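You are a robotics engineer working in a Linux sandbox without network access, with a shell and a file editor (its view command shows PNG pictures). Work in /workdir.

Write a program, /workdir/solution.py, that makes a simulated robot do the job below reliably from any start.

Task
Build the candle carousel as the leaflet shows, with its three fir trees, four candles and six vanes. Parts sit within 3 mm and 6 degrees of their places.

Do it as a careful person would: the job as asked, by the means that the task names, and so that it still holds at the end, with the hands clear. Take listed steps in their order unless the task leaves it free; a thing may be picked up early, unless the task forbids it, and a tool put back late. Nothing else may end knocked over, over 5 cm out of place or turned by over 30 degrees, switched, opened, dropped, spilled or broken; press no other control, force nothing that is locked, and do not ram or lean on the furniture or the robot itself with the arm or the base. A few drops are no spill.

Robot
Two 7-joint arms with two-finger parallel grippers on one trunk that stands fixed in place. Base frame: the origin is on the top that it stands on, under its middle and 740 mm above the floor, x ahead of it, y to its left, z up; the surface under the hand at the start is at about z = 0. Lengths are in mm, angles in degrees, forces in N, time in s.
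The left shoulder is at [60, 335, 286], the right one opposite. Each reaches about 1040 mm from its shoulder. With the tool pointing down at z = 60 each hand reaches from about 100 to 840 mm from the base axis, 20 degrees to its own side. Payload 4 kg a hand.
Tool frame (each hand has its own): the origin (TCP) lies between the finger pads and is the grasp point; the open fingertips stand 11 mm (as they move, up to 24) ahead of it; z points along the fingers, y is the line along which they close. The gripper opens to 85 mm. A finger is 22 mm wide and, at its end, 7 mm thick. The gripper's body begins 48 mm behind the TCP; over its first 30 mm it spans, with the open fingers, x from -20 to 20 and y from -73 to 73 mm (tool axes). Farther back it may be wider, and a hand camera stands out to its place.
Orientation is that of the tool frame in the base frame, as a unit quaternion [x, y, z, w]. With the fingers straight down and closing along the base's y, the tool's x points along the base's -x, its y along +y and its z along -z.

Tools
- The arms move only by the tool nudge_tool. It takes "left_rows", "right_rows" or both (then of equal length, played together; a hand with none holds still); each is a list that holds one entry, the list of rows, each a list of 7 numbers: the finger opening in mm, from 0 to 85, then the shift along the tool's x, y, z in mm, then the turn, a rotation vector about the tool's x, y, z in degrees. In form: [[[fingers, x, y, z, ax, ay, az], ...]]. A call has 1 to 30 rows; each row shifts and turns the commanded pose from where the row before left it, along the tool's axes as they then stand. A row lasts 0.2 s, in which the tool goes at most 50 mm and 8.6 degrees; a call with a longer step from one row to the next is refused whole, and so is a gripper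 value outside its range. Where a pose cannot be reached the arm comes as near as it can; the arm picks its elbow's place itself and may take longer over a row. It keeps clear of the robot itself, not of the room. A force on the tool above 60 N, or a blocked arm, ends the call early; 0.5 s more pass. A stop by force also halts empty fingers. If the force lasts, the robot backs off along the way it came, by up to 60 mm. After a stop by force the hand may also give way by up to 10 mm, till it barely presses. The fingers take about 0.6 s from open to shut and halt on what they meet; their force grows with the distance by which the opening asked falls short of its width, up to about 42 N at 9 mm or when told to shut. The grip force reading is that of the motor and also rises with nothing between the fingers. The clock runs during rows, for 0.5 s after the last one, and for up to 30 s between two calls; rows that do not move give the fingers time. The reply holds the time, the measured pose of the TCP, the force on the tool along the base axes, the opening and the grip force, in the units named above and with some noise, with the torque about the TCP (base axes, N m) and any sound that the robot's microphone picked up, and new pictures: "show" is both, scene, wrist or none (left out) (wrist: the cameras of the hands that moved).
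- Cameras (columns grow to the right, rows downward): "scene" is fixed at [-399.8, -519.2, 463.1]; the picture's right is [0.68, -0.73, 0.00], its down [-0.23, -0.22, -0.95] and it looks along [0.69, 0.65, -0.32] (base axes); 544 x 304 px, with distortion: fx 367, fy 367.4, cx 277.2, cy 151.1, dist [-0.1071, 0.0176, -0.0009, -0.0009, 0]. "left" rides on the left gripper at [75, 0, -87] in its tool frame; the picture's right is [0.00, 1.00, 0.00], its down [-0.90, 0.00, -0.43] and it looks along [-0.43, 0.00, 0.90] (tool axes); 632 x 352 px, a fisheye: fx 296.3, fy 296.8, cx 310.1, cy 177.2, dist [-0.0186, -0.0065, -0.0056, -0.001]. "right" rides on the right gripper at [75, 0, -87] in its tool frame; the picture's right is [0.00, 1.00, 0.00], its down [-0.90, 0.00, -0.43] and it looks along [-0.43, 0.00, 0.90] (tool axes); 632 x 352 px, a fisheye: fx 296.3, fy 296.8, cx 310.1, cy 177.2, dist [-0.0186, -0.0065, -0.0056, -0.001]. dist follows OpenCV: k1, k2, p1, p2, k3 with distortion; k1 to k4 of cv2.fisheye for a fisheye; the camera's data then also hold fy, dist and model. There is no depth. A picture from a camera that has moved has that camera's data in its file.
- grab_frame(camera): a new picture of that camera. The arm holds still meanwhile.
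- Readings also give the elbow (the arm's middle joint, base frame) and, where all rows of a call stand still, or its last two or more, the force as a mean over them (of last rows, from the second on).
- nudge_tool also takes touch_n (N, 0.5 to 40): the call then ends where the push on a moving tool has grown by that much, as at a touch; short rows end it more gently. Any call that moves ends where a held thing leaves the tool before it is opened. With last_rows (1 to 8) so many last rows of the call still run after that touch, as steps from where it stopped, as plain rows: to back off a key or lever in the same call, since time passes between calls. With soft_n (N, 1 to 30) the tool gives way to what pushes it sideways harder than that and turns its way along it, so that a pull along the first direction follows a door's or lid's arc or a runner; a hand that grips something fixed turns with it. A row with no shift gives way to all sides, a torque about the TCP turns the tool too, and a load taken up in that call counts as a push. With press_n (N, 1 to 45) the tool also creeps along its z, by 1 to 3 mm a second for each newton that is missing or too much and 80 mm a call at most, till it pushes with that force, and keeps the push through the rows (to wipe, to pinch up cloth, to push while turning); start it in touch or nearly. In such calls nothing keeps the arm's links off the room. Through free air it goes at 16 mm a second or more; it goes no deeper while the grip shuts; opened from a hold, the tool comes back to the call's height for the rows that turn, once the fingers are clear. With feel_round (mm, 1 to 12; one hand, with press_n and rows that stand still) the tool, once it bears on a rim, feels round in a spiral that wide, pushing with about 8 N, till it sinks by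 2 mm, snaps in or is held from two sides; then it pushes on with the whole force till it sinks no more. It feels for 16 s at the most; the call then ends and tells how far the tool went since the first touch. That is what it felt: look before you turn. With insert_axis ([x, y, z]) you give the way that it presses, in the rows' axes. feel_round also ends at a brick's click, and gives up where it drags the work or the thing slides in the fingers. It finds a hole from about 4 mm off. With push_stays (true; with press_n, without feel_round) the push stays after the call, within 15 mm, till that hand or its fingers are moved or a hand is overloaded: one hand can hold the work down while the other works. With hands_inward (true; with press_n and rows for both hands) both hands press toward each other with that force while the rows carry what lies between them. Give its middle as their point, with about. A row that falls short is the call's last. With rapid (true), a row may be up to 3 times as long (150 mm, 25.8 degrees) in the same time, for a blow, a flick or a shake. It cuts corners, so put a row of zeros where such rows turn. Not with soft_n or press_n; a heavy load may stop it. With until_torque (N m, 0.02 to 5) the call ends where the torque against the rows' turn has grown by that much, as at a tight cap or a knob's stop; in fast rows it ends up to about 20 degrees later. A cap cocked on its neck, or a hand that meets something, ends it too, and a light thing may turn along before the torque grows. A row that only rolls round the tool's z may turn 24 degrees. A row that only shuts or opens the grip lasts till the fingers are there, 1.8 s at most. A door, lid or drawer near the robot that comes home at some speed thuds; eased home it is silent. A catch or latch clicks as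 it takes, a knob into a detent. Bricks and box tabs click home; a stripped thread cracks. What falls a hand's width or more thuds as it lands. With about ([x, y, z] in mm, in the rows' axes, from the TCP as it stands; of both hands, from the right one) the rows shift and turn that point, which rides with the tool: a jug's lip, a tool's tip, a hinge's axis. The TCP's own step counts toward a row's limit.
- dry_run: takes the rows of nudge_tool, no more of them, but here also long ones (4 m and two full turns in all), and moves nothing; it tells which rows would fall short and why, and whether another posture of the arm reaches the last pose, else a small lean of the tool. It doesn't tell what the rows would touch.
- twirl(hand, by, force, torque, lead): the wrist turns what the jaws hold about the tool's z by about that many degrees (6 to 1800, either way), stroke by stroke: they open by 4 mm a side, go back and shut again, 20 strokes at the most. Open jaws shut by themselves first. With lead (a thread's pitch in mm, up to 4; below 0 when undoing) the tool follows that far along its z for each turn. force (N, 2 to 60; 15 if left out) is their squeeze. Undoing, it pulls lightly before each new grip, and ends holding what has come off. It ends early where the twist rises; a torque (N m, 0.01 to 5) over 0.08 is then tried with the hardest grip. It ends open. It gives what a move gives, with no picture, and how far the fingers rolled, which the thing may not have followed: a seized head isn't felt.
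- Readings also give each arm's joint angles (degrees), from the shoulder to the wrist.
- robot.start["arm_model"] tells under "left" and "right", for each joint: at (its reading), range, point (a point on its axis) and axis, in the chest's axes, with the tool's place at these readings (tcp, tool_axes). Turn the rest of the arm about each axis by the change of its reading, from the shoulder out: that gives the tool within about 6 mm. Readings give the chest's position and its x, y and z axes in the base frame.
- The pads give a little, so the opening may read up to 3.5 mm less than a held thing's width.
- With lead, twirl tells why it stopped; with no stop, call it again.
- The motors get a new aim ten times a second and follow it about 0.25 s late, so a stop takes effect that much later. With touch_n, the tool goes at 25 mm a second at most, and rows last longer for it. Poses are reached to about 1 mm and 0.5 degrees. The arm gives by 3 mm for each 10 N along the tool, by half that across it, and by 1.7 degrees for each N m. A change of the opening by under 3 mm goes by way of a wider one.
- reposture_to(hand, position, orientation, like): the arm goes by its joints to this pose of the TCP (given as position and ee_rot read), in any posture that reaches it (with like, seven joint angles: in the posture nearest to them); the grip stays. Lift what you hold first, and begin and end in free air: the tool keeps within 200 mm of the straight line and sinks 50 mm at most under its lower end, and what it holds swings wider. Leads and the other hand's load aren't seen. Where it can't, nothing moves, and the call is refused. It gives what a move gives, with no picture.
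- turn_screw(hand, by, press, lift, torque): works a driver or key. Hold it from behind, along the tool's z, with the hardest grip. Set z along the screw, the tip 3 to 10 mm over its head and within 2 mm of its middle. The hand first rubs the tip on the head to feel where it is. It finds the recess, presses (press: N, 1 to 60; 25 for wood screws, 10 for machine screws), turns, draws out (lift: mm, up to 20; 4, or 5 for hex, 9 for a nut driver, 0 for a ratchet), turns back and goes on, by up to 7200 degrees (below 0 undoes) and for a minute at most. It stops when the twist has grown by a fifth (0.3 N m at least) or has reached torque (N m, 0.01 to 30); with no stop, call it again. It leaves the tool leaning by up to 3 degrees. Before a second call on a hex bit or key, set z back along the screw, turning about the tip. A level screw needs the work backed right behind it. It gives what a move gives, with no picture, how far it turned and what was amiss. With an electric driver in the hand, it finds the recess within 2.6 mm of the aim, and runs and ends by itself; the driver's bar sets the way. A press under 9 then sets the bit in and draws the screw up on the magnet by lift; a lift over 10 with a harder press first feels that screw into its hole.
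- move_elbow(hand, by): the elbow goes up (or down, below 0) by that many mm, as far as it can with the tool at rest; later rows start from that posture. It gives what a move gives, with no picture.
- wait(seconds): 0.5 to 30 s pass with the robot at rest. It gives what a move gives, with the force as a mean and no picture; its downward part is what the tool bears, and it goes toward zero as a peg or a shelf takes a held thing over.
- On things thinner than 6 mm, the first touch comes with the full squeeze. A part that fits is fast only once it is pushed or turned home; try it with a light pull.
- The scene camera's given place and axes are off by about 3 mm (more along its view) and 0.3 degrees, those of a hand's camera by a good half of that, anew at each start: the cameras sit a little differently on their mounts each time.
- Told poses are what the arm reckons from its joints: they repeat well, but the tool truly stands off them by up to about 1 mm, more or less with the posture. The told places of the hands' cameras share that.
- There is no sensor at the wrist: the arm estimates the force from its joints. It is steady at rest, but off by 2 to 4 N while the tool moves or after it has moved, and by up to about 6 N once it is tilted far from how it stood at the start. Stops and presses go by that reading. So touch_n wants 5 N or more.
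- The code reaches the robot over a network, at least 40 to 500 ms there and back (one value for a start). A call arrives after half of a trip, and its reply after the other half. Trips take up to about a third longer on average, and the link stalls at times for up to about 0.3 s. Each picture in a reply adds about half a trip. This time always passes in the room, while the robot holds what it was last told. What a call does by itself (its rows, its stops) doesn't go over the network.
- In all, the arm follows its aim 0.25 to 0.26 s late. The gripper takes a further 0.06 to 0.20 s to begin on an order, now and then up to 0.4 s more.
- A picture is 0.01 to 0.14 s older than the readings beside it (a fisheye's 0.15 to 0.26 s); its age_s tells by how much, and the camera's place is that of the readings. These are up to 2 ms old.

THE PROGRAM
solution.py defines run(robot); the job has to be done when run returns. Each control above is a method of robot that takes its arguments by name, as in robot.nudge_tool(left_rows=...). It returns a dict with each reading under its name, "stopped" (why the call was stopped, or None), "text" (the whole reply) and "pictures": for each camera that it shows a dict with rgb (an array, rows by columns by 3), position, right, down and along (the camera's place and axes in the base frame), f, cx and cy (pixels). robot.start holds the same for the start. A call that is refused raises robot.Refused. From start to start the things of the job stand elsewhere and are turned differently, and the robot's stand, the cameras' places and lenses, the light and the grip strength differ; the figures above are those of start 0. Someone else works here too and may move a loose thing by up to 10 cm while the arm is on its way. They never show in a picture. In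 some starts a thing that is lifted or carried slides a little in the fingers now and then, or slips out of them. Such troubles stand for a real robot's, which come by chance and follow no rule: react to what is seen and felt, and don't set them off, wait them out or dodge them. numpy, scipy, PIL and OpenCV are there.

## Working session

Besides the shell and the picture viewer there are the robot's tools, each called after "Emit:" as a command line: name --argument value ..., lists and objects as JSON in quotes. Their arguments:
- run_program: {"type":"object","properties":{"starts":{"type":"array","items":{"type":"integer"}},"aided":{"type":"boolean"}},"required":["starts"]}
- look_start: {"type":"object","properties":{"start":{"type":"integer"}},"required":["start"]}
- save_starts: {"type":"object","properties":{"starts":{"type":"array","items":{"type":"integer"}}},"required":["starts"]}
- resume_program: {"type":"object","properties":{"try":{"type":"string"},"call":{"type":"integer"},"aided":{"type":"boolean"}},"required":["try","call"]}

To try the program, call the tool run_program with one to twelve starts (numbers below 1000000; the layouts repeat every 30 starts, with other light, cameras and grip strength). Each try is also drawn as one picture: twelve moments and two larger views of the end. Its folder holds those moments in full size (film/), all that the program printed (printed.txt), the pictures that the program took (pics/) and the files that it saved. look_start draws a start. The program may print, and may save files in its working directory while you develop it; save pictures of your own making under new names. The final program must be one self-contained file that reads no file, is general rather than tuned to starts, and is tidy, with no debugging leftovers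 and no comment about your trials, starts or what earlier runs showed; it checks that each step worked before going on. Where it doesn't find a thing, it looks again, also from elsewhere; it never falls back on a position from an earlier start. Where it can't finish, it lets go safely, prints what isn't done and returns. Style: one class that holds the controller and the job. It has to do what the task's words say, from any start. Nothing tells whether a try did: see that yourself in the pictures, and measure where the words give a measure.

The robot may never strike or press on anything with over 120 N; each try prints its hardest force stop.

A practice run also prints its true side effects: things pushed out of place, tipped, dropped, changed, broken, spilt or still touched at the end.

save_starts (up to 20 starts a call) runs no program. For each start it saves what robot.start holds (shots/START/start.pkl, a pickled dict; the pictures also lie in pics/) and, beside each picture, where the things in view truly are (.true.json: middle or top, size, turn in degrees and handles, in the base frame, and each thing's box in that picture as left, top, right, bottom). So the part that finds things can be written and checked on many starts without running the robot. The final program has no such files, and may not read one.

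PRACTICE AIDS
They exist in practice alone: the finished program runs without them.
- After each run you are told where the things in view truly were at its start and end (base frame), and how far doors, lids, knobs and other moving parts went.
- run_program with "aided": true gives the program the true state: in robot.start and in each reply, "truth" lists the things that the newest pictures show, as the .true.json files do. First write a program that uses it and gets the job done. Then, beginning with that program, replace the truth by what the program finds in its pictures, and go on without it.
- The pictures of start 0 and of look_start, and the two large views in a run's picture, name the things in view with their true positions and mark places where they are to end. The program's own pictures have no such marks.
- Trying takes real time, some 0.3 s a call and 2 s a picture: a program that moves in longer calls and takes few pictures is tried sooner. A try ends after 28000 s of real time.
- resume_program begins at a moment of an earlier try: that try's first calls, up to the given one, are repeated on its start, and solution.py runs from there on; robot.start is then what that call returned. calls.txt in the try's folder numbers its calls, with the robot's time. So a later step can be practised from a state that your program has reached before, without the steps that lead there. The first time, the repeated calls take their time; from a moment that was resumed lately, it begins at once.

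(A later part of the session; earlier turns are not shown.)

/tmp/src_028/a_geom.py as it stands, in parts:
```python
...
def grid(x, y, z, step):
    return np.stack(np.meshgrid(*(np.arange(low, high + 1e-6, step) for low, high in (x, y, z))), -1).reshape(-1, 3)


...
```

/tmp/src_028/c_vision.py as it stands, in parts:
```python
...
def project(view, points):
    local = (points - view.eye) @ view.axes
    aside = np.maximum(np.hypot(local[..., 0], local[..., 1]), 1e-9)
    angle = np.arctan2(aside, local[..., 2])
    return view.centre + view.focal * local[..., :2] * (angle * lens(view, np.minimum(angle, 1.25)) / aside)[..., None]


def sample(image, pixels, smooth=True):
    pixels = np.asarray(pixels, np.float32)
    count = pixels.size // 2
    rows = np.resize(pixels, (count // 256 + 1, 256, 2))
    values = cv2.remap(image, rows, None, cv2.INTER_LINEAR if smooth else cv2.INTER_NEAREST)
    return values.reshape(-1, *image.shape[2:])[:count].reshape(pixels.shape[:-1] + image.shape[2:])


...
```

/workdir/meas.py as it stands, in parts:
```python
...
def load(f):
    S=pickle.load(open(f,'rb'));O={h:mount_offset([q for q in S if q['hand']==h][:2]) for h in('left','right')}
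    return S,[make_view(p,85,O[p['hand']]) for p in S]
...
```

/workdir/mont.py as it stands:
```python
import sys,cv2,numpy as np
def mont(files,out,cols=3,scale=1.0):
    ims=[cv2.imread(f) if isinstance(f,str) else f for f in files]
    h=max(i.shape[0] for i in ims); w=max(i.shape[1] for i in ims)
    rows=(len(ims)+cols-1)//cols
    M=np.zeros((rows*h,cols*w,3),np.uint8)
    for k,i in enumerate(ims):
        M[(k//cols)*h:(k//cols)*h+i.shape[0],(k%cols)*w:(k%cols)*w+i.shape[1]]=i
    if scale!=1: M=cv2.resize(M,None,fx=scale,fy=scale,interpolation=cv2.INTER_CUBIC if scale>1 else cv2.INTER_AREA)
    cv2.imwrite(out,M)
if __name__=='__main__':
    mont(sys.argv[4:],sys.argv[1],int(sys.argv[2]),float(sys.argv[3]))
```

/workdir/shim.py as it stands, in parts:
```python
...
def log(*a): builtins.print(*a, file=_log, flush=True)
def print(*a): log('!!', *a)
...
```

View /workdir/v/a.png

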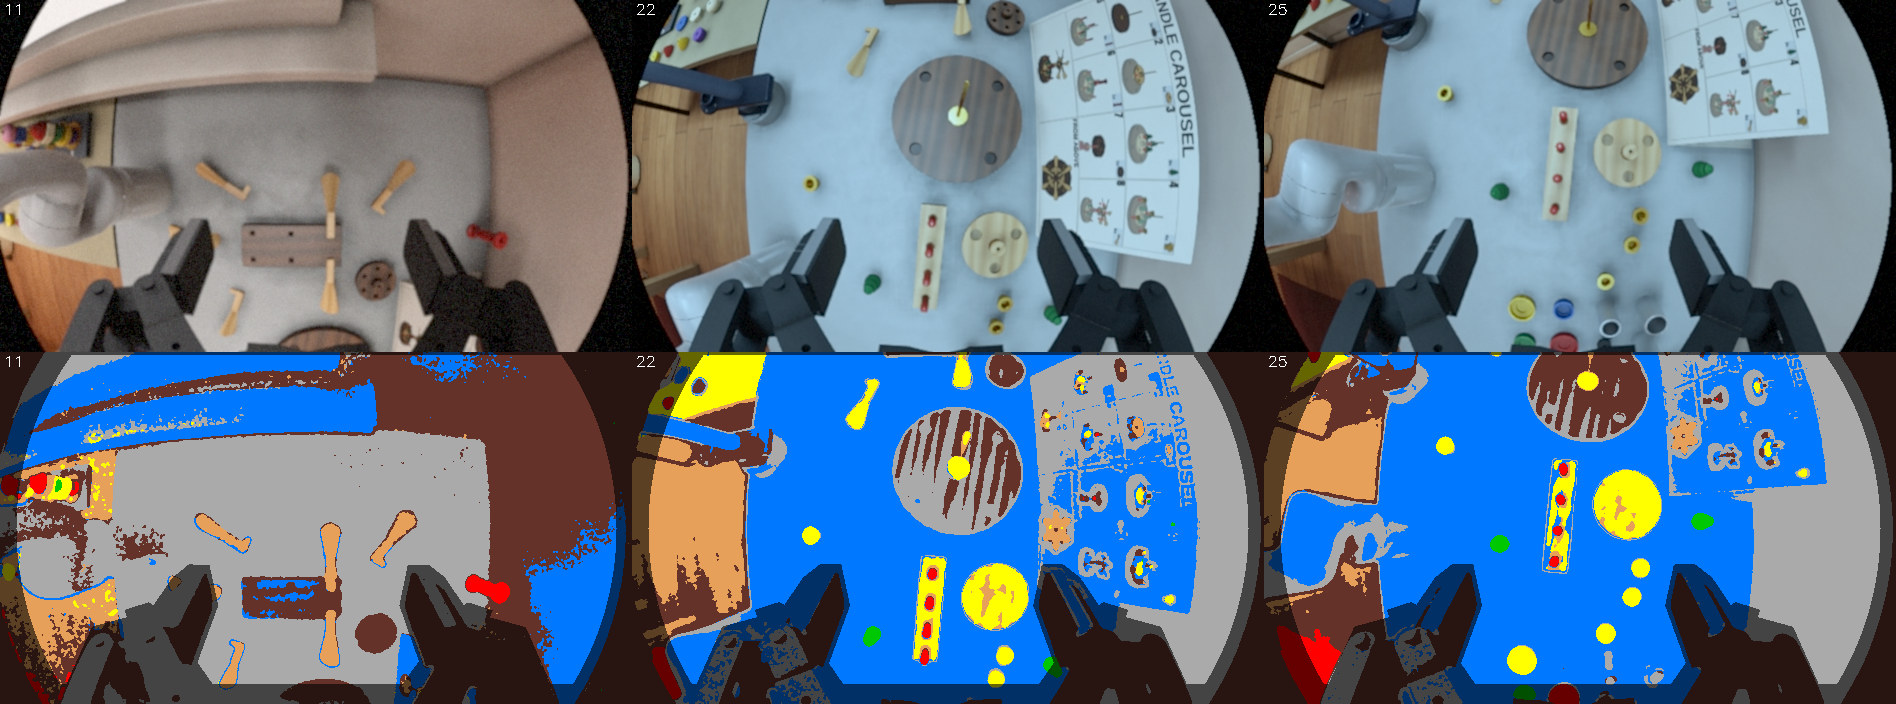

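```bash
cd /workdir && cat > t64.py <<'EOF'
from vw import *
import os
rows=[]
for d in sorted(glob.glob('runs/0[12]*_start*/views.pkl')):
    run=d.split('/')[1].replace('_start',':')
    if int(run[:3])<12: continue
    f=open(d,'rb');R=[]
    for i in range(6):
        try: R.append(pickle.load(f))
        except Exception: break
    if len(R)<6 or R[0]['call']>20: continue
    out=[]
    for r in (R[1],R[3],R[4]):
        v=Record(**r);im=cv2.imdecode(v.png,-1);v.image=im[...,:3].astype(np.float32);v.usable=im[...,3].copy()
        pts=grid((150,500),(-500,400),(0,0),15);px=project(v,pts);ok=sample(v.usable,px,False)>0
        level=np.log(sample(cv2.GaussianBlur(v.image,(0,0),.8),px[ok])+4);t=level[:,:2]-level[:,1:]
        out+=[*np.median(t,0),np.exp(np.median(level[:,1]))]
    rows.append(out);print(run,np.array(out))
rows=np.array(rows);print(rows.min(0),rows.max(0),rows.std(0),rows.mean(0))
EOF
python3 t64.py | tail -100
```

```text
013:52 [ -0.01   0.02 135.21  -0.     0.02 137.38   0.02   0.03 127.15]
014:46 [ -0.01   0.01 125.73  -0.02   0.01 152.6   -0.01  -0.01 124.38]
014:53 [ -0.04  -0.03 136.56  -0.01  -0.   144.4   -0.02  -0.   152.85]
014:54 [  0.     0.01  99.02   0.01   0.03 143.78   0.01   0.03 156.97]
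014:55 [ -0.02  -0.02 123.03   0.02  -0.01 139.27   0.01  -0.01 170.28]
014:56 [ -0.04  -0.02 139.86    nan    nan    nan    nan    nan    nan]
014:57 [ -0.02  -0.   109.94   0.01   0.   128.96   0.    -0.   146.8 ]
014:58 [ -0.    -0.   101.89  -0.03  -0.   151.35  -0.03  -0.01 157.25]
014:59 [  0.01   0.02 121.38  -0.02   0.02 131.49  -0.02   0.02 143.6 ]
015:60 [  0.01   0.03 109.11  -0.01   0.01 121.69  -0.01   0.01 154.11]
015:65 [  0.17   0.08  95.2   -0.05  -0.03 149.63  -0.01  -0.01 135.77]
015:69 [  0.05   0.02 120.45  -0.02   0.   136.91  -0.03   0.   150.43]
015:80 [  0.19   0.1   98.96  -0.01  -0.   128.4   -0.05  -0.05 124.05]
015:82 [ -0.01  -0.   163.27   0.     0.   158.04   0.    -0.01 140.78]
015:83 [  0.     0.03 100.62   0.02   0.02 118.86   0.01   0.02 127.87]
015:84 [ -0.02  -0.02  95.46  -0.03  -0.02 142.65  -0.04  -0.02 148.37]
015:85 [ -0.03   0.02 119.35  -0.02  -0.   127.86  -0.03  -0.01 151.88]
015:86 [ -0.03  -0.02 150.87    nan    nan    nan    nan    nan    nan]
015:87 [  0.01  -0.   129.1   -0.03  -0.02 164.87  -0.03  -0.03 174.25]
015:88 [ -0.04  -0.05 109.59  -0.04  -0.03 151.32  -0.04  -0.03 163.24]
015:89 [ -0.02   0.   105.7   -0.02   0.02 136.54  -0.02   0.01 134.32]
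016:112 [ -0.01   0.   144.82  -0.01   0.   127.9   -0.03  -0.02 156.63]
016:115 [  0.     0.03 106.73  -0.02  -0.01 128.29  -0.02  -0.01 151.44]
016:118 [ -0.02  -0.   107.12  -0.    -0.   154.31  -0.01  -0.   163.19]
016:119 [ -0.     0.01 118.62  -0.02  -0.   144.47  -0.03  -0.01 151.71]
016:61 [  0.01   0.01 100.82  -0.02  -0.02 117.45  -0.03  -0.02 134.63]
016:62 [  0.02   0.04 110.97   0.01   0.04 133.84  -0.01   0.   147.47]
016:64 [ -0.03   0.02 121.46  -0.03  -0.03 124.24  -0.03  -0.03 154.19]
016:67 [ -0.02  -0.01 142.06  -0.02  -0.01 145.93  -0.     0.   152.5 ]
016:68 [  0.03   0.02  87.47  -0.02  -0.   143.31  -0.03  -0.   143.48]
016:70 [  0.01   0.02  86.66  -0.03   0.01 152.87  -0.03   0.01 153.48]
016:72 [ -0.     0.01  90.04  -0.04  -0.01 159.77  -0.05  -0.01 154.3 ]
016:99 [  0.04   0.05 103.83   0.     0.02 122.21  -0.     0.01 157.45]
017:100 [ -0.    -0.01  83.33  -0.02  -0.01 127.75  -0.02  -0.01 137.12]
017:102 [  0.02   0.01  95.39  -0.05  -0.02 151.2   -0.05  -0.02 171.38]
017:129 [  0.02   0.02 132.74  -0.02  -0.02 131.27  -0.02  -0.02 146.86]
017:145 [  0.02   0.02 117.88  -0.01   0.02 137.54  -0.02   0.01 162.1 ]
017:149 [ -0.02   0.02 100.85  -0.07  -0.02 119.83  -0.07  -0.02 118.2 ]
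017:71 [  0.02   0.03 139.67  -0.05  -0.02 143.02  -0.05  -0.02 161.82]
017:73 [  0.06   0.03 119.45   0.03   0.02 138.98   0.02   0.02 151.98]
017:81 [  0.01   0.01 127.51   0.02   0.02 113.35   0.01   0.02 121.68]
017:90 [  0.03   0.   120.07   0.02   0.01 140.03   0.01   0.   155.92]
017:91 [ -0.02   0.01 114.68  -0.08  -0.02 129.43  -0.08  -0.03 148.25]
017:94 [ -0.07  -0.02 131.97  -0.01   0.03 137.08  -0.02   0.02 146.82]
017:98 [  0.06   0.06  92.1    0.01   0.02 151.48   0.01   0.02 144.18]
019:145 [  0.02   0.01 128.68   0.02   0.01 126.2   -0.02   0.   187.19]
020:145 [  0.02   0.01 128.92   0.02   0.02 126.26   0.02   0.02 122.63]
021:145 [  0.02   0.01 121.97   0.02   0.02 117.08  -0.02   0.   187.73]
022:151 [ -0.01  -0.   114.73  -0.03  -0.01 130.58  -0.03  -0.01 171.02]
022:153 [  0.01   0.01 125.58   0.01   0.01 140.12   0.06   0.04 159.25]
022:156 [  0.02   0.02 132.7    0.01   0.01 131.45  -0.01   0.01 123.91]
022:159 [ -0.02   0.01 131.25  -0.08  -0.02 135.44  -0.08  -0.03 142.89]
022:161 [  0.02   0.04 116.09   0.06   0.07 131.2    0.06   0.06 148.33]
022:162 [ -0.02  -0.01  92.4   -0.02  -0.02 140.28  -0.02  -0.03 167.91]
022:165 [ -0.     0.02 116.61  -0.     0.04 137.96  -0.01   0.04 168.61]
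022:167 [  0.02   0.02 110.84  -0.04  -0.01 144.34  -0.04  -0.01 151.04]
022:173 [ -0.02   0.01 125.25  -0.02  -0.   118.02  -0.02  -0.01 134.71]
022:175 [ -0.04  -0.01 135.02   0.     0.02 142.07  -0.     0.01 159.61]
022:177 [ -0.04   0.   123.12  -0.01   0.   143.56  -0.02   0.   151.67]
022:179 [ -0.02  -0.01 129.54  -0.02  -0.02 135.79  -0.03  -0.02 137.78]
023:180 [ -0.03  -0.   125.1   -0.02  -0.01 152.68  -0.02  -0.01 146.99]
023:182 [  0.02   0.01 100.79   0.01   0.01 136.92   0.     0.   140.44]
023:184 [  0.     0.02 119.94  -0.06  -0.01 142.14  -0.07  -0.01 134.49]
023:185 [  0.19   0.07  90.55  -0.04  -0.04 155.03  -0.02  -0.03 150.86]
023:187 [  0.01   0.02 122.55   0.01   0.02 141.19  -0.07  -0.03 141.55]
023:188 [  0.01   0.01  93.52   0.     0.01 148.76   0.     0.01 172.22]
023:190 [  0.01   0.01  93.89   0.    -0.01 140.84  -0.    -0.01 148.03]
023:193 [ -0.    -0.02 110.6   -0.01  -0.02 130.04  -0.02  -0.02 139.27]
023:194 [  0.01   0.01 125.8    0.04  -0.01 126.04   0.03  -0.02 143.64]
023:196 [ -0.02  -0.01 121.13  -0.03  -0.01 133.05  -0.09  -0.07 142.55]
023:198 [  0.03  -0.   140.38    nan    nan    nan   0.03  -0.   158.67]
023:201 [ -0.04  -0.01 129.61  -0.02  -0.01 120.11  -0.03  -0.01 125.57]
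024:201 [ -0.02  -0.01 131.83  -0.03  -0.01 116.75  -0.05  -0.02 130.82]
025:199 [  0.16   0.13  92.41   0.01   0.03 138.2   -0.     0.02 124.63]
025:200 [  0.2    0.11 100.48  -0.     0.   148.07   0.03   0.02 149.6 ]
025:202 [ -0.06  -0.02 150.05  -0.05  -0.01 146.81  -0.02  -0.01 131.06]
025:204 [ -0.03  -0.02  85.12  -0.04  -0.03 109.86  -0.04  -0.03 125.01]
025:206 [  0.   -0.  221.8   nan   nan   nan   nan   nan   nan]
025:208 [ -0.01  -0.05 110.68  -0.05  -0.06 138.65  -0.05  -0.06 158.29]
025:218 [  0.02   0.03 105.44  -0.03   0.01 157.59  -0.04   0.01 163.53]
025:219 [ -0.04  -0.02 116.    -0.05  -0.02 124.28  -0.05  -0.02 139.53]
025:220 [  0.01  -0.   100.77  -0.04  -0.03 141.85  -0.04  -0.03 165.7 ]
025:222 [  0.01   0.01  80.24  -0.02  -0.   151.9   -0.02  -0.   156.66]
025:231 [ -0.04  -0.   116.    -0.02   0.01 123.86  -0.03   0.01 149.11]
025:239 [ -0.03   0.   137.12  -0.     0.03 169.72  -0.01   0.03 185.46]
026:202 [ -0.06  -0.02 155.17  -0.05  -0.   151.85  -0.04   0.   149.12]
027:206 [   nan    nan    nan   0.01  -0.   231.42    nan    nan    nan]
028:1002 [  0.05   0.04  96.56  -0.35  -0.18 141.46  -0.35  -0.18 141.37]
028:1015 [ -0.06   0.    99.36  -0.     0.01 137.25  -0.01   0.   164.94]
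028:1021 [  0.03   0.02 118.05   0.04   0.03 115.99   0.03   0.02 148.42]
028:1033 [ -0.03  -0.02 140.75  -0.03   0.02 134.72  -0.04   0.02 136.09]
028:1047 [ -0.02  -0.01  97.57  -0.01   0.01 131.17  -0.01   0.   143.46]
028:1058 [  0.01   0.02 103.78  -0.03  -0.03 135.95  -0.03  -0.03 144.24]
028:1066 [ -0.01   0.01 119.4   -0.01   0.01 131.96  -0.06  -0.01 143.81]
028:1073 [ -0.02  -0.03 122.32  -0.05  -0.02 133.18  -0.05  -0.02 157.38]
028:1089 [  0.02   0.01 104.37  -0.01  -0.   120.69  -0.01  -0.01 152.22]
028:1094 [ -0.06  -0.02 126.09  -0.05  -0.01 133.29  -0.05  -0.01 158.59]
028:1115 [  0.16   0.1   88.7   -0.06  -0.02 137.47  -0.04  -0.03 139.89]
028:1127 [ -0.04  -0.03 100.11  -0.05  -0.04 153.03  -0.05  -0.04 161.8 ]
[nan nan nan nan nan nan nan nan nan] [nan nan nan nan nan nan nan nan nan] [nan nan nan nan nan nan nan nan nan] [nan nan nan nan nan nan nan nan nan]
numpy/_core/fromnumeric.py:3860: RuntimeWarning: Mean of empty slice.
  return _methods._mean(a, axis=axis, dtype=dtype,
numpy/_core/_methods.py:136: RuntimeWarning: invalid value encountered in divide
  ret = um.true_divide(
numpy/_core/_methods.py:144: RuntimeWarning: invalid value encountered in divide
  ret = ret.dtype.type(ret / rcount)
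```

```bash
cd /workdir && ls runs/028_start1002/pics | head -5; ls shots | wc -l; ls shots | tr '\n' ' '; grep -n "make_view\|colours(\|warmth" src/*.py shim.py mock.py | cut -c1-170; cat src/g_arm.py src/h_steps.py
```

```text
000_left.json
000_left.png
000_right.json
000_right.png
000_scene.json
30
0 1 10 11 12 13 14 15 16 17 18 19 2 20 21 22 23 24 25 26 27 28 29 3 4 5 6 7 8 9 src/d_view.py:40:def colours(image, usable):
src/d_view.py:74:def make_view(picture, position, gap, offset, balls=np.zeros((0, 4))):
src/d_view.py:90:    view.colours, view.warmth = colours(view.image, view.usable)
src/d_view.py:99:    view = make_view(picture, np.zeros(3), 85, np.zeros(3))
src/f_room.py:38:        warmth = sample(view.warmth, pixels)
src/f_room.py:40:        total = total + weight * np.tanh((warmth[..., 3:].mean(-1) - warmth[..., :3].mean(-1)) / 0.07)
src/i_job.py:93:        return make_view(picture, self.tool(hand)[:3, 3], self.gap(hand), self.offsets[hand], balls)
shim.py:30:        d = {k: x for k, x in vars(v).items() if k not in ('image', 'colours', 'warmth', 'usable')}
# ---------------------------------------------------------------- the arms

SIDES = {"left": 1, "right": -1}
OTHER_HAND = {"left": "right", "right": "left"}
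UPPER_ARM, FOREARM, HAND_LENGTH = 420.8, 314.4, 309.5
JOINT_MIDDLES = np.array([0, 0, 0, 77, 0, 0, 0])
JOINT_SPANS = np.array([170, 122, 170, 67, 170, 114, 170])
JOINT_LEVERS = np.array([10, 10, 8, 9, 6, 6, 3.5])
PARKED = np.array([0, -15, 0, 70, 0, 62, 0])
FOLDED = np.array([0, -8, 0, 140, 0, 48, 0])


def shoulder(hand):
    return np.array([60, 330 * SIDES[hand], 286])


def posture(hand, tool, swing):
    """The joint angles that reach the pose with the third joint at this angle, or None."""
    side = SIDES[hand]
    wrist = tool[:3, 3] - HAND_LENGTH * tool[:3, 2] - shoulder(hand)
    cosine = (wrist @ wrist - UPPER_ARM ** 2 - FOREARM ** 2) / (2 * UPPER_ARM * FOREARM)
    if abs(cosine) > 1:
        return None
    bend = np.degrees(np.arccos(cosine))
    ahead, aside, along = carry(shift(z=UPPER_ARM) @ turn("z", side * swing) @ turn("y", bend), UP * FOREARM)
    if length(wrist[:2]) < abs(aside) + 40:
        return None
    out = np.sqrt(wrist[0] ** 2 + wrist[1] ** 2 - aside ** 2)
    bearing, lean = heading(wrist) - heading((out, aside)), heading((wrist[2], out)) - heading((along, ahead))
    forearm = turn("z", bearing) @ turn("y", lean) @ turn("z", side * swing) @ turn("y", bend)
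    rest = forearm[:3, :3].T @ tool[:3, :3]
    joints = np.array([-side * bearing, lean, swing, bend, side * heading(rest[:, 2]), between(rest[2], UP),
                       side * heading((rest[2, 0], -rest[2, 1]))])
    return joints if joint_room(joints) > 0 and joints[5] > 12 else None


def joint_room(joints):
    return (JOINT_SPANS - np.abs(joints - JOINT_MIDDLES)).min()


def links(hand, joints):
    """The elbow's place and the tool's pose at these joint angles."""
    side = SIDES[hand]
    elbow = shift(*shoulder(hand)) @ turn("z", -side * joints[0]) @ turn("y", joints[1]) @ shift(z=UPPER_ARM)
    wrist = elbow @ turn("z", side * joints[2]) @ turn("y", joints[3]) @ shift(z=FOREARM)
    return elbow[:3, 3], (wrist @ turn("z", side * joints[4]) @ turn("y", joints[5])
                          @ turn("z", side * joints[6] + 180) @ shift(z=HAND_LENGTH))


def arm_balls(hand, joints):
    """Balls that cover the arm from above the shoulder to the wrist."""
    elbow, tool = links(hand, joints)
    upper, fore = np.linspace(shoulder(hand), elbow, 11)[5:], np.linspace(elbow, carry(tool, -HAND_LENGTH * UP), 8)
    return np.vstack([as_balls(upper, 60), as_balls(fore[1:], 58), as_balls([elbow], 76)])


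@lru_cache(None)
def parked_balls(hand):
    """Balls that cover the parked arm and the room that the other arm keeps from its shoulder."""
    return np.vstack([arm_balls(hand, PARKED), as_balls([shoulder(hand)], 85)])


@lru_cache(None)
def hand_balls(gap):
    """Balls that cover the gripper, its camera and the last link, in the tool frame."""
    tip, (inner, outer, crank) = finger(gap)
    half = gap / 2
    pad = [(x, half + 4, tip - 4, 4) for x in (-7, 0, 7)]
    pad += [(x, half + 6, tip - back, 6) for x in (-5, 5) for back in (11, 19, 27, 35)]
    levers = [(x, y, z, 8) for y, z in np.linspace(inner, (13, -77), 5)[:3] for x in (-12, 0, 12)]
    levers += [(x, y, z, 9) for y, z in [(inner + outer) / 2, *np.linspace(outer, crank, 3)] for x in (-5, 5)]
    side = np.array(pad + levers + [(0, 20, -68, 20), (56, 24, -154, 28)])
    middle = [(0, 0, -68, 20), (0, 0, -105, 38), (-42, 0, -92, 18), (-42, 0, -112, 18), (82, 0, -99, 22),
              (55, 0, -120, 12), *((0, 0, -back, 45) for back in range(150, 271, 30))]
    return np.vstack([side, side * (1, -1, 1, 1), middle])


def swept(balls, way, step=15):
    """The balls at places along a straight way, closer together at its beginning."""
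    shares = np.linspace(0, 1, int(length(way) / step) + 2) ** 1.5
    return np.vstack([balls + (*way * share, 0) for share in shares])


def lowest(balls):
    return (balls[:, 2] - balls[:, 3]).min()


def gap_between(first, second):
    return (cdist(first[:, :3], second[:, :3]) - first[:, 3:] - second[:, 3]).min()


def stages(start, stop, stride):
    """The joint angles from one stop to the next, so close that no joint moves the hand by more than the stride."""
    count = int(np.abs((stop.joints - start.joints) * JOINT_LEVERS).max() / stride) + 2
    return np.linspace(start.joints, stop.joints, count)


def shortest_way(stops, is_free):
    """The free legs that lead from the first stop to the last, by way of others where need be; or None."""
    places = [stop.tool[:3, 3] for stop in stops]
    costs, free = cdist(places, places) + 60, set()
    while True:
        _, onward = dijkstra(costs, directed=False, indices=len(stops) - 1, return_predecessors=True)
        way = [0]
        while onward[way[-1]] >= 0:
            way.append(onward[way[-1]])
        legs = list(zip(way, way[1:]))
        if free.issuperset(legs):
            return [(stops[a], stops[b]) for a, b in legs] or None
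        a, b = min(set(legs) - free, key=costs.__getitem__)
        if is_free(stops[a], stops[b]):
            free.add((a, b))
        else:
            costs[a, b] = costs[b, a] = np.inf


# ---------------------------------------------------------------- grips and steps
# A grip's pose is that of the tool in the part's frame. With some grips the part can be put in its place;
# the others only serve to pick it up and to pass it on.

TILTS = (0, 20, -20, 36, -36, 50, -50)
ASIDES = sorted(grid((-136, 48), (0, 64), (0, 0), 8), key=lambda aside: length(aside * (1, 1.3, 1)))


def grip(pose, width, cost, places, play=18, skew=np.eye(4)):
    """The skew is by how much the hand comes in askew; the part turns to suit the pads as they shut."""
    return Record(pose=pose, width=width, opening=min(width + play, 85), cost=cost, places=places, skew=skew)


def across(height, width, depth, tilts=TILTS, best=0, corner=0):
    """Grips that meet a round part's axis at this height, so far ahead of the TCP and toward the pads' lower corner.

    With a tilt below 0 the camera is on the low side.
    """
    return [grip(shift(z=height) @ DOWNWARD @ turn("y", tilt) @ shift(corner * np.sign(tilt), 0, -depth), width,
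                 abs(tilt - best) / 12, abs(tilt) < 60) for tilt in tilts]


def sideways(*girths):
    """Grips from the side of a round part, for each (height, width); in the order of choice, wide and narrow."""
    return [grip(shift(z=height) @ DOWNWARD @ turn("y", side * (90 + lean)) @ shift(z=-19), width,
                 7 + number + abs(lean) / 15 + (play < 18), False, play)
            for number, (height, width) in enumerate(girths)
            for side, lean, play in product((1, -1), (0, 20, -20, 40, -40), (18, 8))]


def endways(height, width, aside=0):
    """Grips that close along a round part's axis."""
    return by_flats(shift(0, -aside, height) @ turn("x", 90), width, (10, 10), play=10, tilts=(0,))


def by_edge(pose, width):
    """Grips on a flat piece whose edge points along the pose's x."""
    return [grip(pose @ turn("y", -90) @ turn("z", side), width, 1, False, 22) for side in (90, -90)]


def by_flats(pose, width, costs, places=False, play=14, skew=0, tilts=TILTS):
    """Grips down the pose's z on its two y faces, with the pads' lower corner. Each side for the camera has a cost."""
    return [grip(pose @ turn("z", side) @ DOWNWARD @ turn("y", tilt) @ shift(7 * np.sign(tilt), 0, -20.5), width,
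                 cost + abs(tilt) / 12, places, play, pose @ turn("x", skew) @ inverse(pose))
            for side, cost in zip((180, 0), costs) for tilt in tilts]


def vane_grips():
    grips = by_flats(shift(12, 0, 21.5), 12, (0, 2), places=True)
    for roll in (0, 90, 180, 270):
        bar = shift(21, 0, 21.5) @ turn("x", roll)
        grips += by_flats(bar, 12, (0.5, 0.8)) if roll else []
        for skew in (14, -14, 25, -25):
            grips += by_flats(bar, 12, [abs(skew) / 5] * 2, roll == 0, 11, skew)
    for roll in (90, 270):
        tenon = turn("x", roll) @ turn("z", 90)
        grips += by_flats(tenon, 8, (3, 3), tilts=TILTS[:3]) + by_flats(shift(z=6) @ tenon, 8, (3, 3), tilts=TILTS[3:])
    for angle in (0, 45, -45, 90, -90):
        grips += by_edge(BLADE @ shift(84) @ turn("z", angle) @ shift(16), 3)
    return grips


def step(kind, parent, seats, depth, hover, lift, grips):
    """The seats are in the parent's frame, and so deep below their mouths. The part is aimed from hover above that."""
    grips = [grip for grip in grips if all(clearance(carry_balls(grip.pose, hand_balls(grip.opening)), solid) > 0.5
                                           for solid in kind.model.solids)]
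    return Record(kind=kind, parent=parent, seats=seats, depth=depth, hover=hover, lift=lift, grips=grips,
                  spins=[0] if kind.symmetry == 360 else range(0, 360, 30))


def aiming_way(step, grip):
    """The way from the seat, in the part's axes, to where the camera sees the mouth past the part and the fingers."""
    camera, hand = grip.pose @ MOUNT, carry_balls(grip.pose, hand_balls(round(grip.width)))
    for aside in ASIDES:
        mouth = -aside - UP * step.hover
        _, down, along = carry(inverse(camera), mouth)
        sight = np.linspace((*camera[:3, 3], 0), (*mouth, min(step.hover / 4, 11)), 40)[10:]
        if (-0.47 < down / along < 0.1 and gap_between(sight, hand) > 0
                and all(clearance(sight, solid) > 0 for solid in step.kind.model.solids)):
            return aside + UP * (step.depth + step.hover)
    return UP * (step.depth + step.hover)


STEPS = [
    step(TURNTABLE, BASE, [shift(z=32.5)], 191.5, 90, 110,
         across(28, 28, 14, (-36, -20, 0), -36) + by_edge(shift(60, 0, 6), 12)),
    step(TREE, TURNTABLE, [hole @ shift(z=-8) for hole in TURNTABLE_HOLES], 8, 50, 90,
         across(38, 26, 16) + sideways((3, 19), (20, 32), (53, 18))),
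    step(SOCKET, BASE, [hole @ shift(z=-12) for hole in BASE_HOLES], 12, 50, 70,
         across(25, 30, 16, corner=3) + across(6, 19, 19, (180, 150, -150))
         + sideways((6, 19), (25, 30)) + endways(15, 30)),
    step(CANDLE, SOCKET, [shift(z=8.5)], 21.5, 50, 80,
         across(56, 14, 14) + sideways((16, 14), (0, 14), (38, 14), (62, 14)) + endways(35, 70)),
    step(COLUMN, BASE, [shift(z=66.5)], 157.5, 60, 80,
         across(104, 32, 11, TILTS[:6]) + across(55, 22, 14, [50]) + sideways((55, 22), (4, 32), (106, 32))
         + endways(4.5, 9, 14) + endways(105.5, 9, 14)),
    step(HUB, BASE, [shift(z=176.5)], 47.5, 90, 90,
         across(35, 22, 14, TILTS[:6]) + by_edge(shift(40, 0, 11), 22)),
    step(VANE, HUB, [hole @ shift(0.6, 0, -15.5) for hole in HUB_HOLES], 15.5, 30, 70, vane_grips()),
]
```

```bash
cd /workdir && sed -n 1,420p src/i_job.py
```

```text
# ---------------------------------------------------------------- the job

MOST_ACTIONS, MOST_SECONDS, MOST_SETBACKS_IN_A_ROW = 220, 3600, 14


class Setback(Exception):
    """Something did not go as planned."""


class Carousel:
    """Controls the robot, keeps track of the things on the table and builds the carousel."""

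    def __init__(self, robot):
        self.robot = robot
        self.reading = robot.start
        self.aim = {hand: self.tool(hand) for hand in SIDES}
        self.opening = dict.fromkeys(SIDES, 85)
        self.held = dict.fromkeys(SIDES)
        self.way_out = dict.fromkeys(SIDES)
        self.offsets = {hand: mount_offset(robot.start["pictures"][hand]) for hand in SIDES}
        self.things, self.lost = [], []
        self.attempt = None
        self.moves_with_part = self.setbacks = 0
        self.inspected = False
        self.set_walls(690, max(self.aim["left"][1, 3], shoulder("left")[1]) + 200)

    # ------------------------------------------------------------ readings and plain moves

    def tool(self, hand):
        return frame(Rotation.from_quat(self.reading[f"{hand}_ee_rot"]).as_matrix(), self.reading[f"{hand}_position"])

    def joints(self, hand):
        return np.array(self.reading[f"{hand}_joint angles"], float)

    def gap(self, hand):
        return self.reading[f"{hand}_finger_gap"]

    def command(self, hand, goal, control, **arguments):
        """Calls one of the robot's controls and checks what came of it. Tells whether it ended at a touch."""
        self.reading = control(**arguments)
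        stopped, tool = self.reading["stopped"] or "", self.tool(hand)
        touched = "as much as was asked" in stopped
        fell_short = not touched and (stopped or apart(tool, goal) > 8)
        if touched:
            way = unit(goal[:3, 3] - self.aim[hand][:3, 3])
            goal = shift(*way * (way @ (tool - goal)[:3, 3])) @ goal
        if apart(tool, goal) > 1.6:
            goal = frame(goal[:3, :3], tool[:3, 3])
        self.aim[hand] = tool if fell_short else goal
        for holder, held in self.held.items():
            if held:
                held.thing.pose = self.tool(holder) @ inverse(held.pose)
            if held and (self.gap(holder) < 0.4 * held.width or holder == hand and "left the tool" in stopped):
                self.held[holder] = None
                self.lose(held.thing)
                raise Setback(f"the {held.thing.kind.name} left the {holder} hand")
        if fell_short:
            raise Setback(f"the {hand} hand did not get to its goal: {stopped}")
        return touched

    def follow(self, hand, poses, **options):
        """Takes the tool through the poses, one a row. Tells whether that ended at a touch."""
        for first in range(0, len(poses), 30):
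            part = [self.aim[hand], *poses[first:first + 30]]
            rows = [[self.opening[hand], *carry(inverse(a), b[:3, 3]), *twist(a, b)] for a, b in zip(part, part[1:])]
            options[f"{hand}_rows"] = [np.array(rows, float).tolist()]
            if self.command(hand, part[-1], self.robot.nudge_tool, **options):
                return True
        return False

    def glide(self, hand, goal, stride=30, **options):
        """Moves the tool in a straight line, so many mm a row."""
        start = self.aim[hand]
        way, rotation = goal[:3, 3] - start[:3, 3], twist(start, goal)
        shares = np.linspace(0, 1, int(max(length(way) / stride, length(rotation) / 5)) + 2)[1:, None]
        axes = start[:3, :3] @ Rotation.from_rotvec(shares * rotation, degrees=True).as_matrix()
        return self.follow(hand, list(map(frame, axes, start[:3, 3] + shares * way)), **options)

    def fingers(self, hand, opening):
        if opening != self.opening[hand]:
            self.opening[hand] = opening
            self.follow(hand, [self.aim[hand]] * 2)

    def narrow(self, hand, opening):
        self.fingers(hand, min(self.opening[hand], opening))

    def look(self, hand):
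        self.follow(hand, [self.aim[hand]], show="wrist")
        other = OTHER_HAND[hand]
        balls = np.vstack([arm_balls(hand, self.joints(hand)), arm_balls(other, self.joints(other)),
                           carry_balls(self.tool(other), hand_balls(round(self.gap(other))))])
        picture = self.reading["pictures"][hand]
        return make_view(picture, self.tool(hand)[:3, 3], self.gap(hand), self.offsets[hand], balls)

    # ------------------------------------------------------------ keeping clear

    def set_walls(self, back, side):
        self.back, self.side = back, side
        self.fixtures = surroundings(back, side) + ROBOT_FEET

    def others(self, *things):
        return [thing for thing in self.things if all(thing is not other for other in things)]

    def resting(self, skip=None):
        return self.others(skip, *(held.thing for held in self.held.values() if held))

    def clearances(self, balls, skip=None):
        """How far the balls are from each fixture and from each thing that is not in a hand."""
        gaps = [clearance(balls, solid) for solid in self.fixtures]
        for thing in self.resting(skip):
            model = thing.kind.model
            near = balls[length(balls[:, :3] - carry(thing.pose, model.middle)) < model.radius + balls[:, 3] + 60]
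            near = carry_balls(inverse(thing.pose), near)
            gaps.append(min(clearance(near, solid) for solid in model.solids) if len(near) else 60)
        return np.array(gaps)

    def body(self, hand, joints):
        """Balls that cover the arm, the hand and its load at these joint angles."""
        tool, held = links(hand, joints)[1], self.held[hand]
        load = [carry_balls(tool @ inverse(held.pose), held.thing.kind.model.balls)] if held else []
        return np.vstack([arm_balls(hand, joints), carry_balls(tool, hand_balls(round(self.gap(hand)))), *load])

    def stance(self, hand, tool, gaps, way=np.zeros(3), rise=0, skip=None, margin=1.5):
        """How the arm can be at this pose with these finger gaps, and go out along the way with the last; or None."""
        outside = shift(*way) @ tool
        for swing in (0, 30, -30):
            inner = posture(hand, tool, swing)
            outer = None if inner is None else posture(hand, outside, swing)
            if outer is None or np.abs(outer - inner).max() > 60:
                continue
            *staying, leaving = (carry_balls(tool, hand_balls(round(gap))) for gap in gaps)
            balls = np.vstack([*staying, swept(leaving, UP * rise), swept(leaving + (0, 0, rise, 0), way - UP * rise),
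                               arm_balls(hand, inner), arm_balls(hand, outer)])
            room = np.append(self.clearances(balls, skip), gap_between(balls, parked_balls(OTHER_HAND[hand])) - 15)
            if room.min() > margin:
                crossing, backward = max(-SIDES[hand] * tool[1, 3], 0) / 150, max(inner[0] - 110, 0) / 15
                strain = np.exp(-min(joint_room(inner), joint_room(outer)) / 10) + abs(swing) / 30
                strain += max(crossing, crossing ** 2) + backward
                return Record(hand=hand, tool=tool, joints=inner, way=way, balls=balls,
                              outside=Record(tool=outside, joints=outer), cost=strain + 3 * np.exp(-room / 6).sum())
        return None

    def effort(self, stance, thing=None):
        """The stance's cost, with that of getting there and of having failed on the thing in the like of it."""
        failed = sum(turned_by(other.tool, stance.tool) < 40 for other in (thing.failures if thing else []))
        journey = np.abs(stance.outside.joints - self.joints(stance.hand)).max()
        return stance.cost + journey / 200 + failed * (failed + 1)

    @staticmethod
    def exits(hand, stop):
        """The stop itself, and stops above it, behind it and in easier reach; folded, to pass the trunk."""
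        inward = unit((shoulder(hand) - stop.tool[:3, 3]) * (1, 1, 0)) * (1 if stop.joints[3] < 132 else -0.5)
        tools = [shift(*UP * rise + aside) @ stop.tool for rise in (0, 50, 110, 190, 290)
                 for aside in (np.zeros(3), -70 * stop.tool[:3, 2], 100 * inward, 220 * inward)]
        postures = [posture(hand, tool, np.clip(stop.joints[2], -30, 30)) for tool in tools[1:]]
        if abs(stop.joints[2]) > 10:
            postures += [posture(hand, tool, 0) for tool in tools]
        if stop.joints[0] > 80:
            roll = np.clip(stop.joints[6], -90, 90)
            postures += [FOLDED + (bearing, 0, 0, 0, 0, 0, roll) for bearing in (stop.joints[0], 50)]
        return [stop] + [Record(tool=links(hand, joints)[1], joints=joints)
                         for joints in postures if joints is not None]

    def route(self, hand, goal, margin=35):
        """The legs of the shortest way by the joints that keeps clear of everything; or None."""
        other = self.body(OTHER_HAND[hand], self.joints(OTHER_HAND[hand]))

        def room(first, second):
            balls = np.vstack([self.body(hand, joints) for joints in stages(first, second, 12)])
            return np.append(self.clearances(balls), gap_between(balls, other) / 2)

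        start = Record(tool=self.aim[hand], joints=self.joints(hand))
        at_start, at_goal = room(start, start), room(goal, goal)
        if at_goal[-1] < 3 or at_goal[len(self.fixtures):].min() < -1 or at_goal.min() < -20:
            return None
        at_ends = np.minimum(np.minimum(at_start, at_goal), margin)
        needed = np.minimum(at_ends - 2, 0.6 * at_ends)
        return shortest_way(self.exits(hand, start) + self.exits(hand, goal)[::-1],
                            lambda *leg: (room(*leg) > needed).all())

    def swing(self, hand, start, stop):
        """Turns all joints evenly from one stop to the next, in stages so short that the arm makes no detour."""
        for joints in stages(start, stop, 220)[1:]:
            tool = links(hand, joints)[1]
            try:
                self.command(hand, tool, partial(self.robot.reposture_to, hand=hand), position=tool[:3, 3].tolist(),
                             orientation=Rotation.from_matrix(tool[:3, :3]).as_quat().tolist(), like=joints.tolist())
            except self.robot.Refused:
                self.glide(hand, tool)

    def travel(self, hand, goal, detours=True):
        legs = self.route(hand, goal)
        for parked in (OTHER_HAND[hand], hand):
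            if legs is None and detours:
                self.park(parked)
                legs = self.route(hand, goal)
        if legs is None and self.setbacks > 2:
            legs = self.route(hand, goal, margin=12)
        if legs is None:
            raise Setback(f"there is no free way for the {hand} hand")
        for leg in legs:
            self.swing(hand, *leg)

    def park(self, hand):
        tool = links(hand, PARKED)[1]
        if apart(self.aim[hand], tool) > 5:
            self.travel(hand, Record(tool=tool, joints=PARKED), detours=False)

    def approach(self, stance):
        """Goes to the outer end of the stance's way, with the other arm well out of it."""
        other = OTHER_HAND[stance.hand]
        if gap_between(stance.balls, self.body(other, self.joints(other))) < 60:
            self.park(other)
        self.travel(stance.hand, stance.outside)

    def withdraw(self, hand):
        way, self.way_out[hand] = self.way_out[hand], None
        if way is not None:
            self.glide(hand, shift(*way) @ self.aim[hand], 20)

    # ------------------------------------------------------------ finding things

    def overlook(self, x, y, height=420):
        """A list with one view straight down from about this place; empty if no hand can get there."""
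        hands = sorted(SIDES, key=lambda hand: (bool(self.held[hand]), -y * SIDES[hand]))
        for hand, facing in product(hands, (90, 0, -90, 180)):
            held = self.held[hand]
            place = shift(np.clip(x, 180, self.back - 230), min(y, self.side - 190), 420 if held else height)
            stance = self.stance(hand, place @ turn("z", facing) @ DOWNWARD @ turn("y", 25), [85], margin=25)
            if stance:
                self.park(OTHER_HAND[hand])
                self.travel(hand, stance)
                self.fingers(hand, 0 if held else 85)
                view = self.look(hand)
                if held:
                    view.usable[silhouette(view, held.thing.kind.model, held.thing.pose) > 0] = 0
                return [view]
        return []

    def look_around(self, pose):
        """Views of a place from four sides, as far as the walls allow."""
        middle = np.clip(pose[:3, 3] - (0, 40, 0), (250, -np.inf, 0), (self.back - 300, self.side - 260, 0))
        views = [view for x, y, _ in middle + 110 * spokes(4)
                 for view in self.overlook(x, y, height=310) or self.overlook(x, y)]
        return views or self.look_along()

    def look_along(self):
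        """Views of the whole table, from other places than those of the survey."""
        rows = np.arange(self.side - WORKPLACE, self.side - 60, 130)
        return [view for x, y in zip(cycle((270, 450)), rows) for view in self.overlook(x, y, height=380)]

    def survey(self):
        """Lifts the hands, goes along the table to find the walls, and then finds the things."""
        for hand in SIDES:
            self.glide(hand, shift(z=max(385 - self.aim[hand][2, 3], 0)) @ self.aim[hand])
        views, side, first = [], None, shoulder("left")[1]
        for y in np.arange(first, first + 800, 170):
            self.set_walls(self.back, max(self.side, y + 200))
            views += self.overlook(370, y)
            side = find_wall(views, 1, (first + 100, y + 420), (100, 690))
            if side:
                break
        self.set_walls(self.back, side or self.side)
        if self.side - y > 280:
            views += self.overlook(370, self.side)
        for y in np.arange(first - 170, self.side - WORKPLACE - 90, -170):
            views += self.overlook(370, y)
        self.set_walls(find_wall(views, 0, (600, 900), (self.side - WORKPLACE, self.side)) or self.back, self.side)
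        self.things = find_leaflet(views, self.back, self.side) + find_next_kit(views, self.back, self.side)
        for kind in KINDS:
            self.things += search(views, kind, kind.usual, self.table_places(), self.things, kind.count)
            for _ in range(kind.count - len(self.all_of(kind))):
                self.miss(kind)

    def table_places(self):
        return grid((-40, self.back - 12), (self.side - WORKPLACE - 110, self.side - 12), (0, 0), 3)

    def places_near(self, thing):
        places = self.table_places()
        return places[length((places - carry(thing.pose, thing.kind.model.middle))[:, :2]) < 140]

    def all_of(self, kind):
        return [thing for thing in self.things if thing.kind is kind]

    def seated(self):
        return [thing for step in STEPS for thing in self.all_of(step.kind) if thing.seat]

    def carried_by(self, thing):
        return [other for other in self.things if other.seat and other.seat.parent is thing]

    def move(self, thing, pose):
        """Notes a thing's new pose; what sits on it goes along."""
        for other in self.carried_by(thing):
            self.move(other, pose @ inverse(thing.pose) @ other.pose)
        thing.pose = pose

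    def lose(self, thing):
        """Notes that a thing has to be looked for, and so has what sat on it."""
        self.things = self.others(thing)
        self.lost.append(thing)
        for other in self.carried_by(thing):
            self.lose(other)

    def miss(self, kind):
        self.lose(new_thing(kind, shift(*self.table_places().mean(0)), 0))

    def settle_carousel(self, base, views):
        """The pose and merit of a base that may have been pushed aside with all that sits on it."""
        pose = frame(base.pose[:3, :3], darkest_ring(views, self.places_near(base)) + UP * base.pose[2, 3])
        for _ in range(3):
            self.move(base, pose)
            pose, merit = settle_seated(views, BASE, pose, solids_of(self.others(base)), riders=self.carried_by(base))
        return pose, merit

    def locate(self, thing, views, turns=True):
        """Finds a thing again, at or near its noted place. Tells whether it has all but kept that place."""
        kind, others, noted, riders = thing.kind, self.others(thing), thing.pose, self.carried_by(thing)
        if thing.seat or riders:
            pose, merit = settle_seated(views, kind, noted, solids_of(others), turns, riders)
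        else:
            pose, merit = settle_loose(views, kind, noted, others)
            if merit < FAIR_MERIT:
                for found in search(views, kind, [noted], self.places_near(thing), others, 1):
                    if found.merit > merit + 0.05:
                        pose, merit = found.pose, found.merit
        if kind is BASE and merit < FAIR_MERIT:
            pushed, support = self.settle_carousel(thing, views)
            if support > (merit if riders else FAIR_MERIT):
                pose, merit = pushed, support
        thing.merit = merit
        self.move(thing, noted if merit < LEAST_MERIT else pose)
        if merit < LEAST_MERIT:
            self.lose(thing)
            raise Setback(f"the {kind.name} is not where it should be")
        return apart(pose, noted) < 10 and turned_by(pose, noted) < 8

    def check(self, thing, views):
        """Makes sure that a part sits all the way down in its seat, and that the base is still under the first."""
        parent = thing.seat.parent
        if thing.kind is TURNTABLE:
            _, merit = settle_seated(views, BASE, parent.pose, solids_of(self.others(parent)), turns=False)
            if merit < FAIR_MERIT:
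                self.lose(parent)
                raise Setback("the base is not under the turntable")
        self.locate(thing, views)
        if thing.pose[2, 3] > (parent.pose @ thing.seat.pose)[2, 3] + 3:
            thing.seat = None
            raise Setback(f"the {thing.kind.name} is not all the way down")

    def matches(self, thing, views):
        return colour_matches(views, thing.kind, thing.pose, solids_of(self.others(thing)))

    def review(self, things, views):
        """Finds those of the things again that should be well in sight. A part that leans is no longer in its seat."""
        for thing in things:
            if len(self.matches(thing, views)) < 35 or any(thing is lost for lost in self.lost):
                continue
            riders = np.concatenate([[True], *(self.matches(rider, views) for rider in self.carried_by(thing))])
            with suppress(Setback):
                self.locate(thing, views, turns=riders.mean() < 0.5)
                if thing.seat and thing.merit < 0.6:
                    thing.pose = with_lean(views, thing.kind, thing.pose, solids_of(self.others(thing)))
                    thing.seat = thing.seat if is_upright(thing.pose) else None

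    def in_a_seat(self, kind, views):
        """The parts of this kind that the views show in seats that were taken to be free."""
        found = []
        for seat in [seat for step in STEPS if step.kind is kind for seat in self.free_seats(step)]:
            pose, merit = settle_seated(views, kind, seat.parent.pose @ seat.pose, solids_of(self.things))
            if merit > FAIR_MERIT and apart(pose, seat.parent.pose @ seat.pose) < 4:
                found.append(new_thing(kind, pose, merit, seat))
        return found

    def seek(self):
        """Looks for a lost thing around the place where it was last, and then all over the table."""
        lost = self.lost[0]
        views = self.look_around(lost.pose)
        near = [thing for thing in self.resting() if length((thing.pose - lost.pose)[:2, 3]) < 170]
        self.review([thing for thing in near if not thing.seat and thing.kind in KINDS], views)
        found = self.in_a_seat(lost.kind, views)
        found += search_fallen(views, lost.kind, self.table_places(), self.things + found)
        if not any(thing.merit > FAIR_MERIT for thing in found):
            found += search_fallen(self.look_along(), lost.kind, self.table_places(), self.things)
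        del self.lost[0]
        if not found:
            raise Setback(f"the {lost.kind.name} is not to be seen")
        self.things.append(max(found, key=lambda thing: thing.merit * (1.4 if thing.seat else 1)))
        self.things[-1].failures = lost.failures
        if any(thing.kind is BASE for thing in near):
            self.review(self.seated(), views)

    def inspect(self):
        """Checks each part of the finished carousel."""
        self.review(self.seated(), self.look_around(self.all_of(BASE)[0].pose))
        self.inspected = not self.lost

    def measure_grip(self, hand, view):
        """Finds out how the held part sits in the fingers, and tells by how much it has turned in them.

        The farther it seems to have slid, the better the evidence has to be.
        """
        held = self.held[hand]
        kind, pads, spot = held.thing.kind, view.tool @ shift(z=15), held.pose @ shift(z=15)
        free = unexplained(view, self.others(held.thing))

        def refit(slide, slack=(3, 0.7, 3, 1, 5, 1), reaches=(14, 10, 6, 4, 2, 2)):
            return fit([view], kind.model, pads @ slide @ inverse(spot), slack, axes=pads[:3, :3], reaches=reaches)

        def evidence(result):
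            doubt = 0.08 + turned_by(result[0] @ spot, pads) / 125 + apart(result[0] @ spot, pads) / 100
            return result[1] + likeness([view], [free], kind, result[0]) / 2 - doubt * (result is not unmoved)

        unmoved, slides = refit(np.eye(4), (0.7, 0.5, 0.7, 0.5, 1, 1), (3, 2, 2)), [np.eye(4)]
        if unmoved[1] < 0.7:
            slides = [shift(z=out) @ turn("y", angle) for out, angle in product((0, 7), range(-36, 37, 12))]
            slides += [shift(6), shift(-6), shift(z=-6)]
        fits = [slid for slid in map(refit, slides) if between_pads(view.tool, kind.model, slid[0])]
        pose, support = max([unmoved, *fits], key=evidence)
        angle = turned_by(pose @ spot, pads)
        held.thing.pose, held.thing.merit, held.pose = pose, support, inverse(pose) @ view.tool
```

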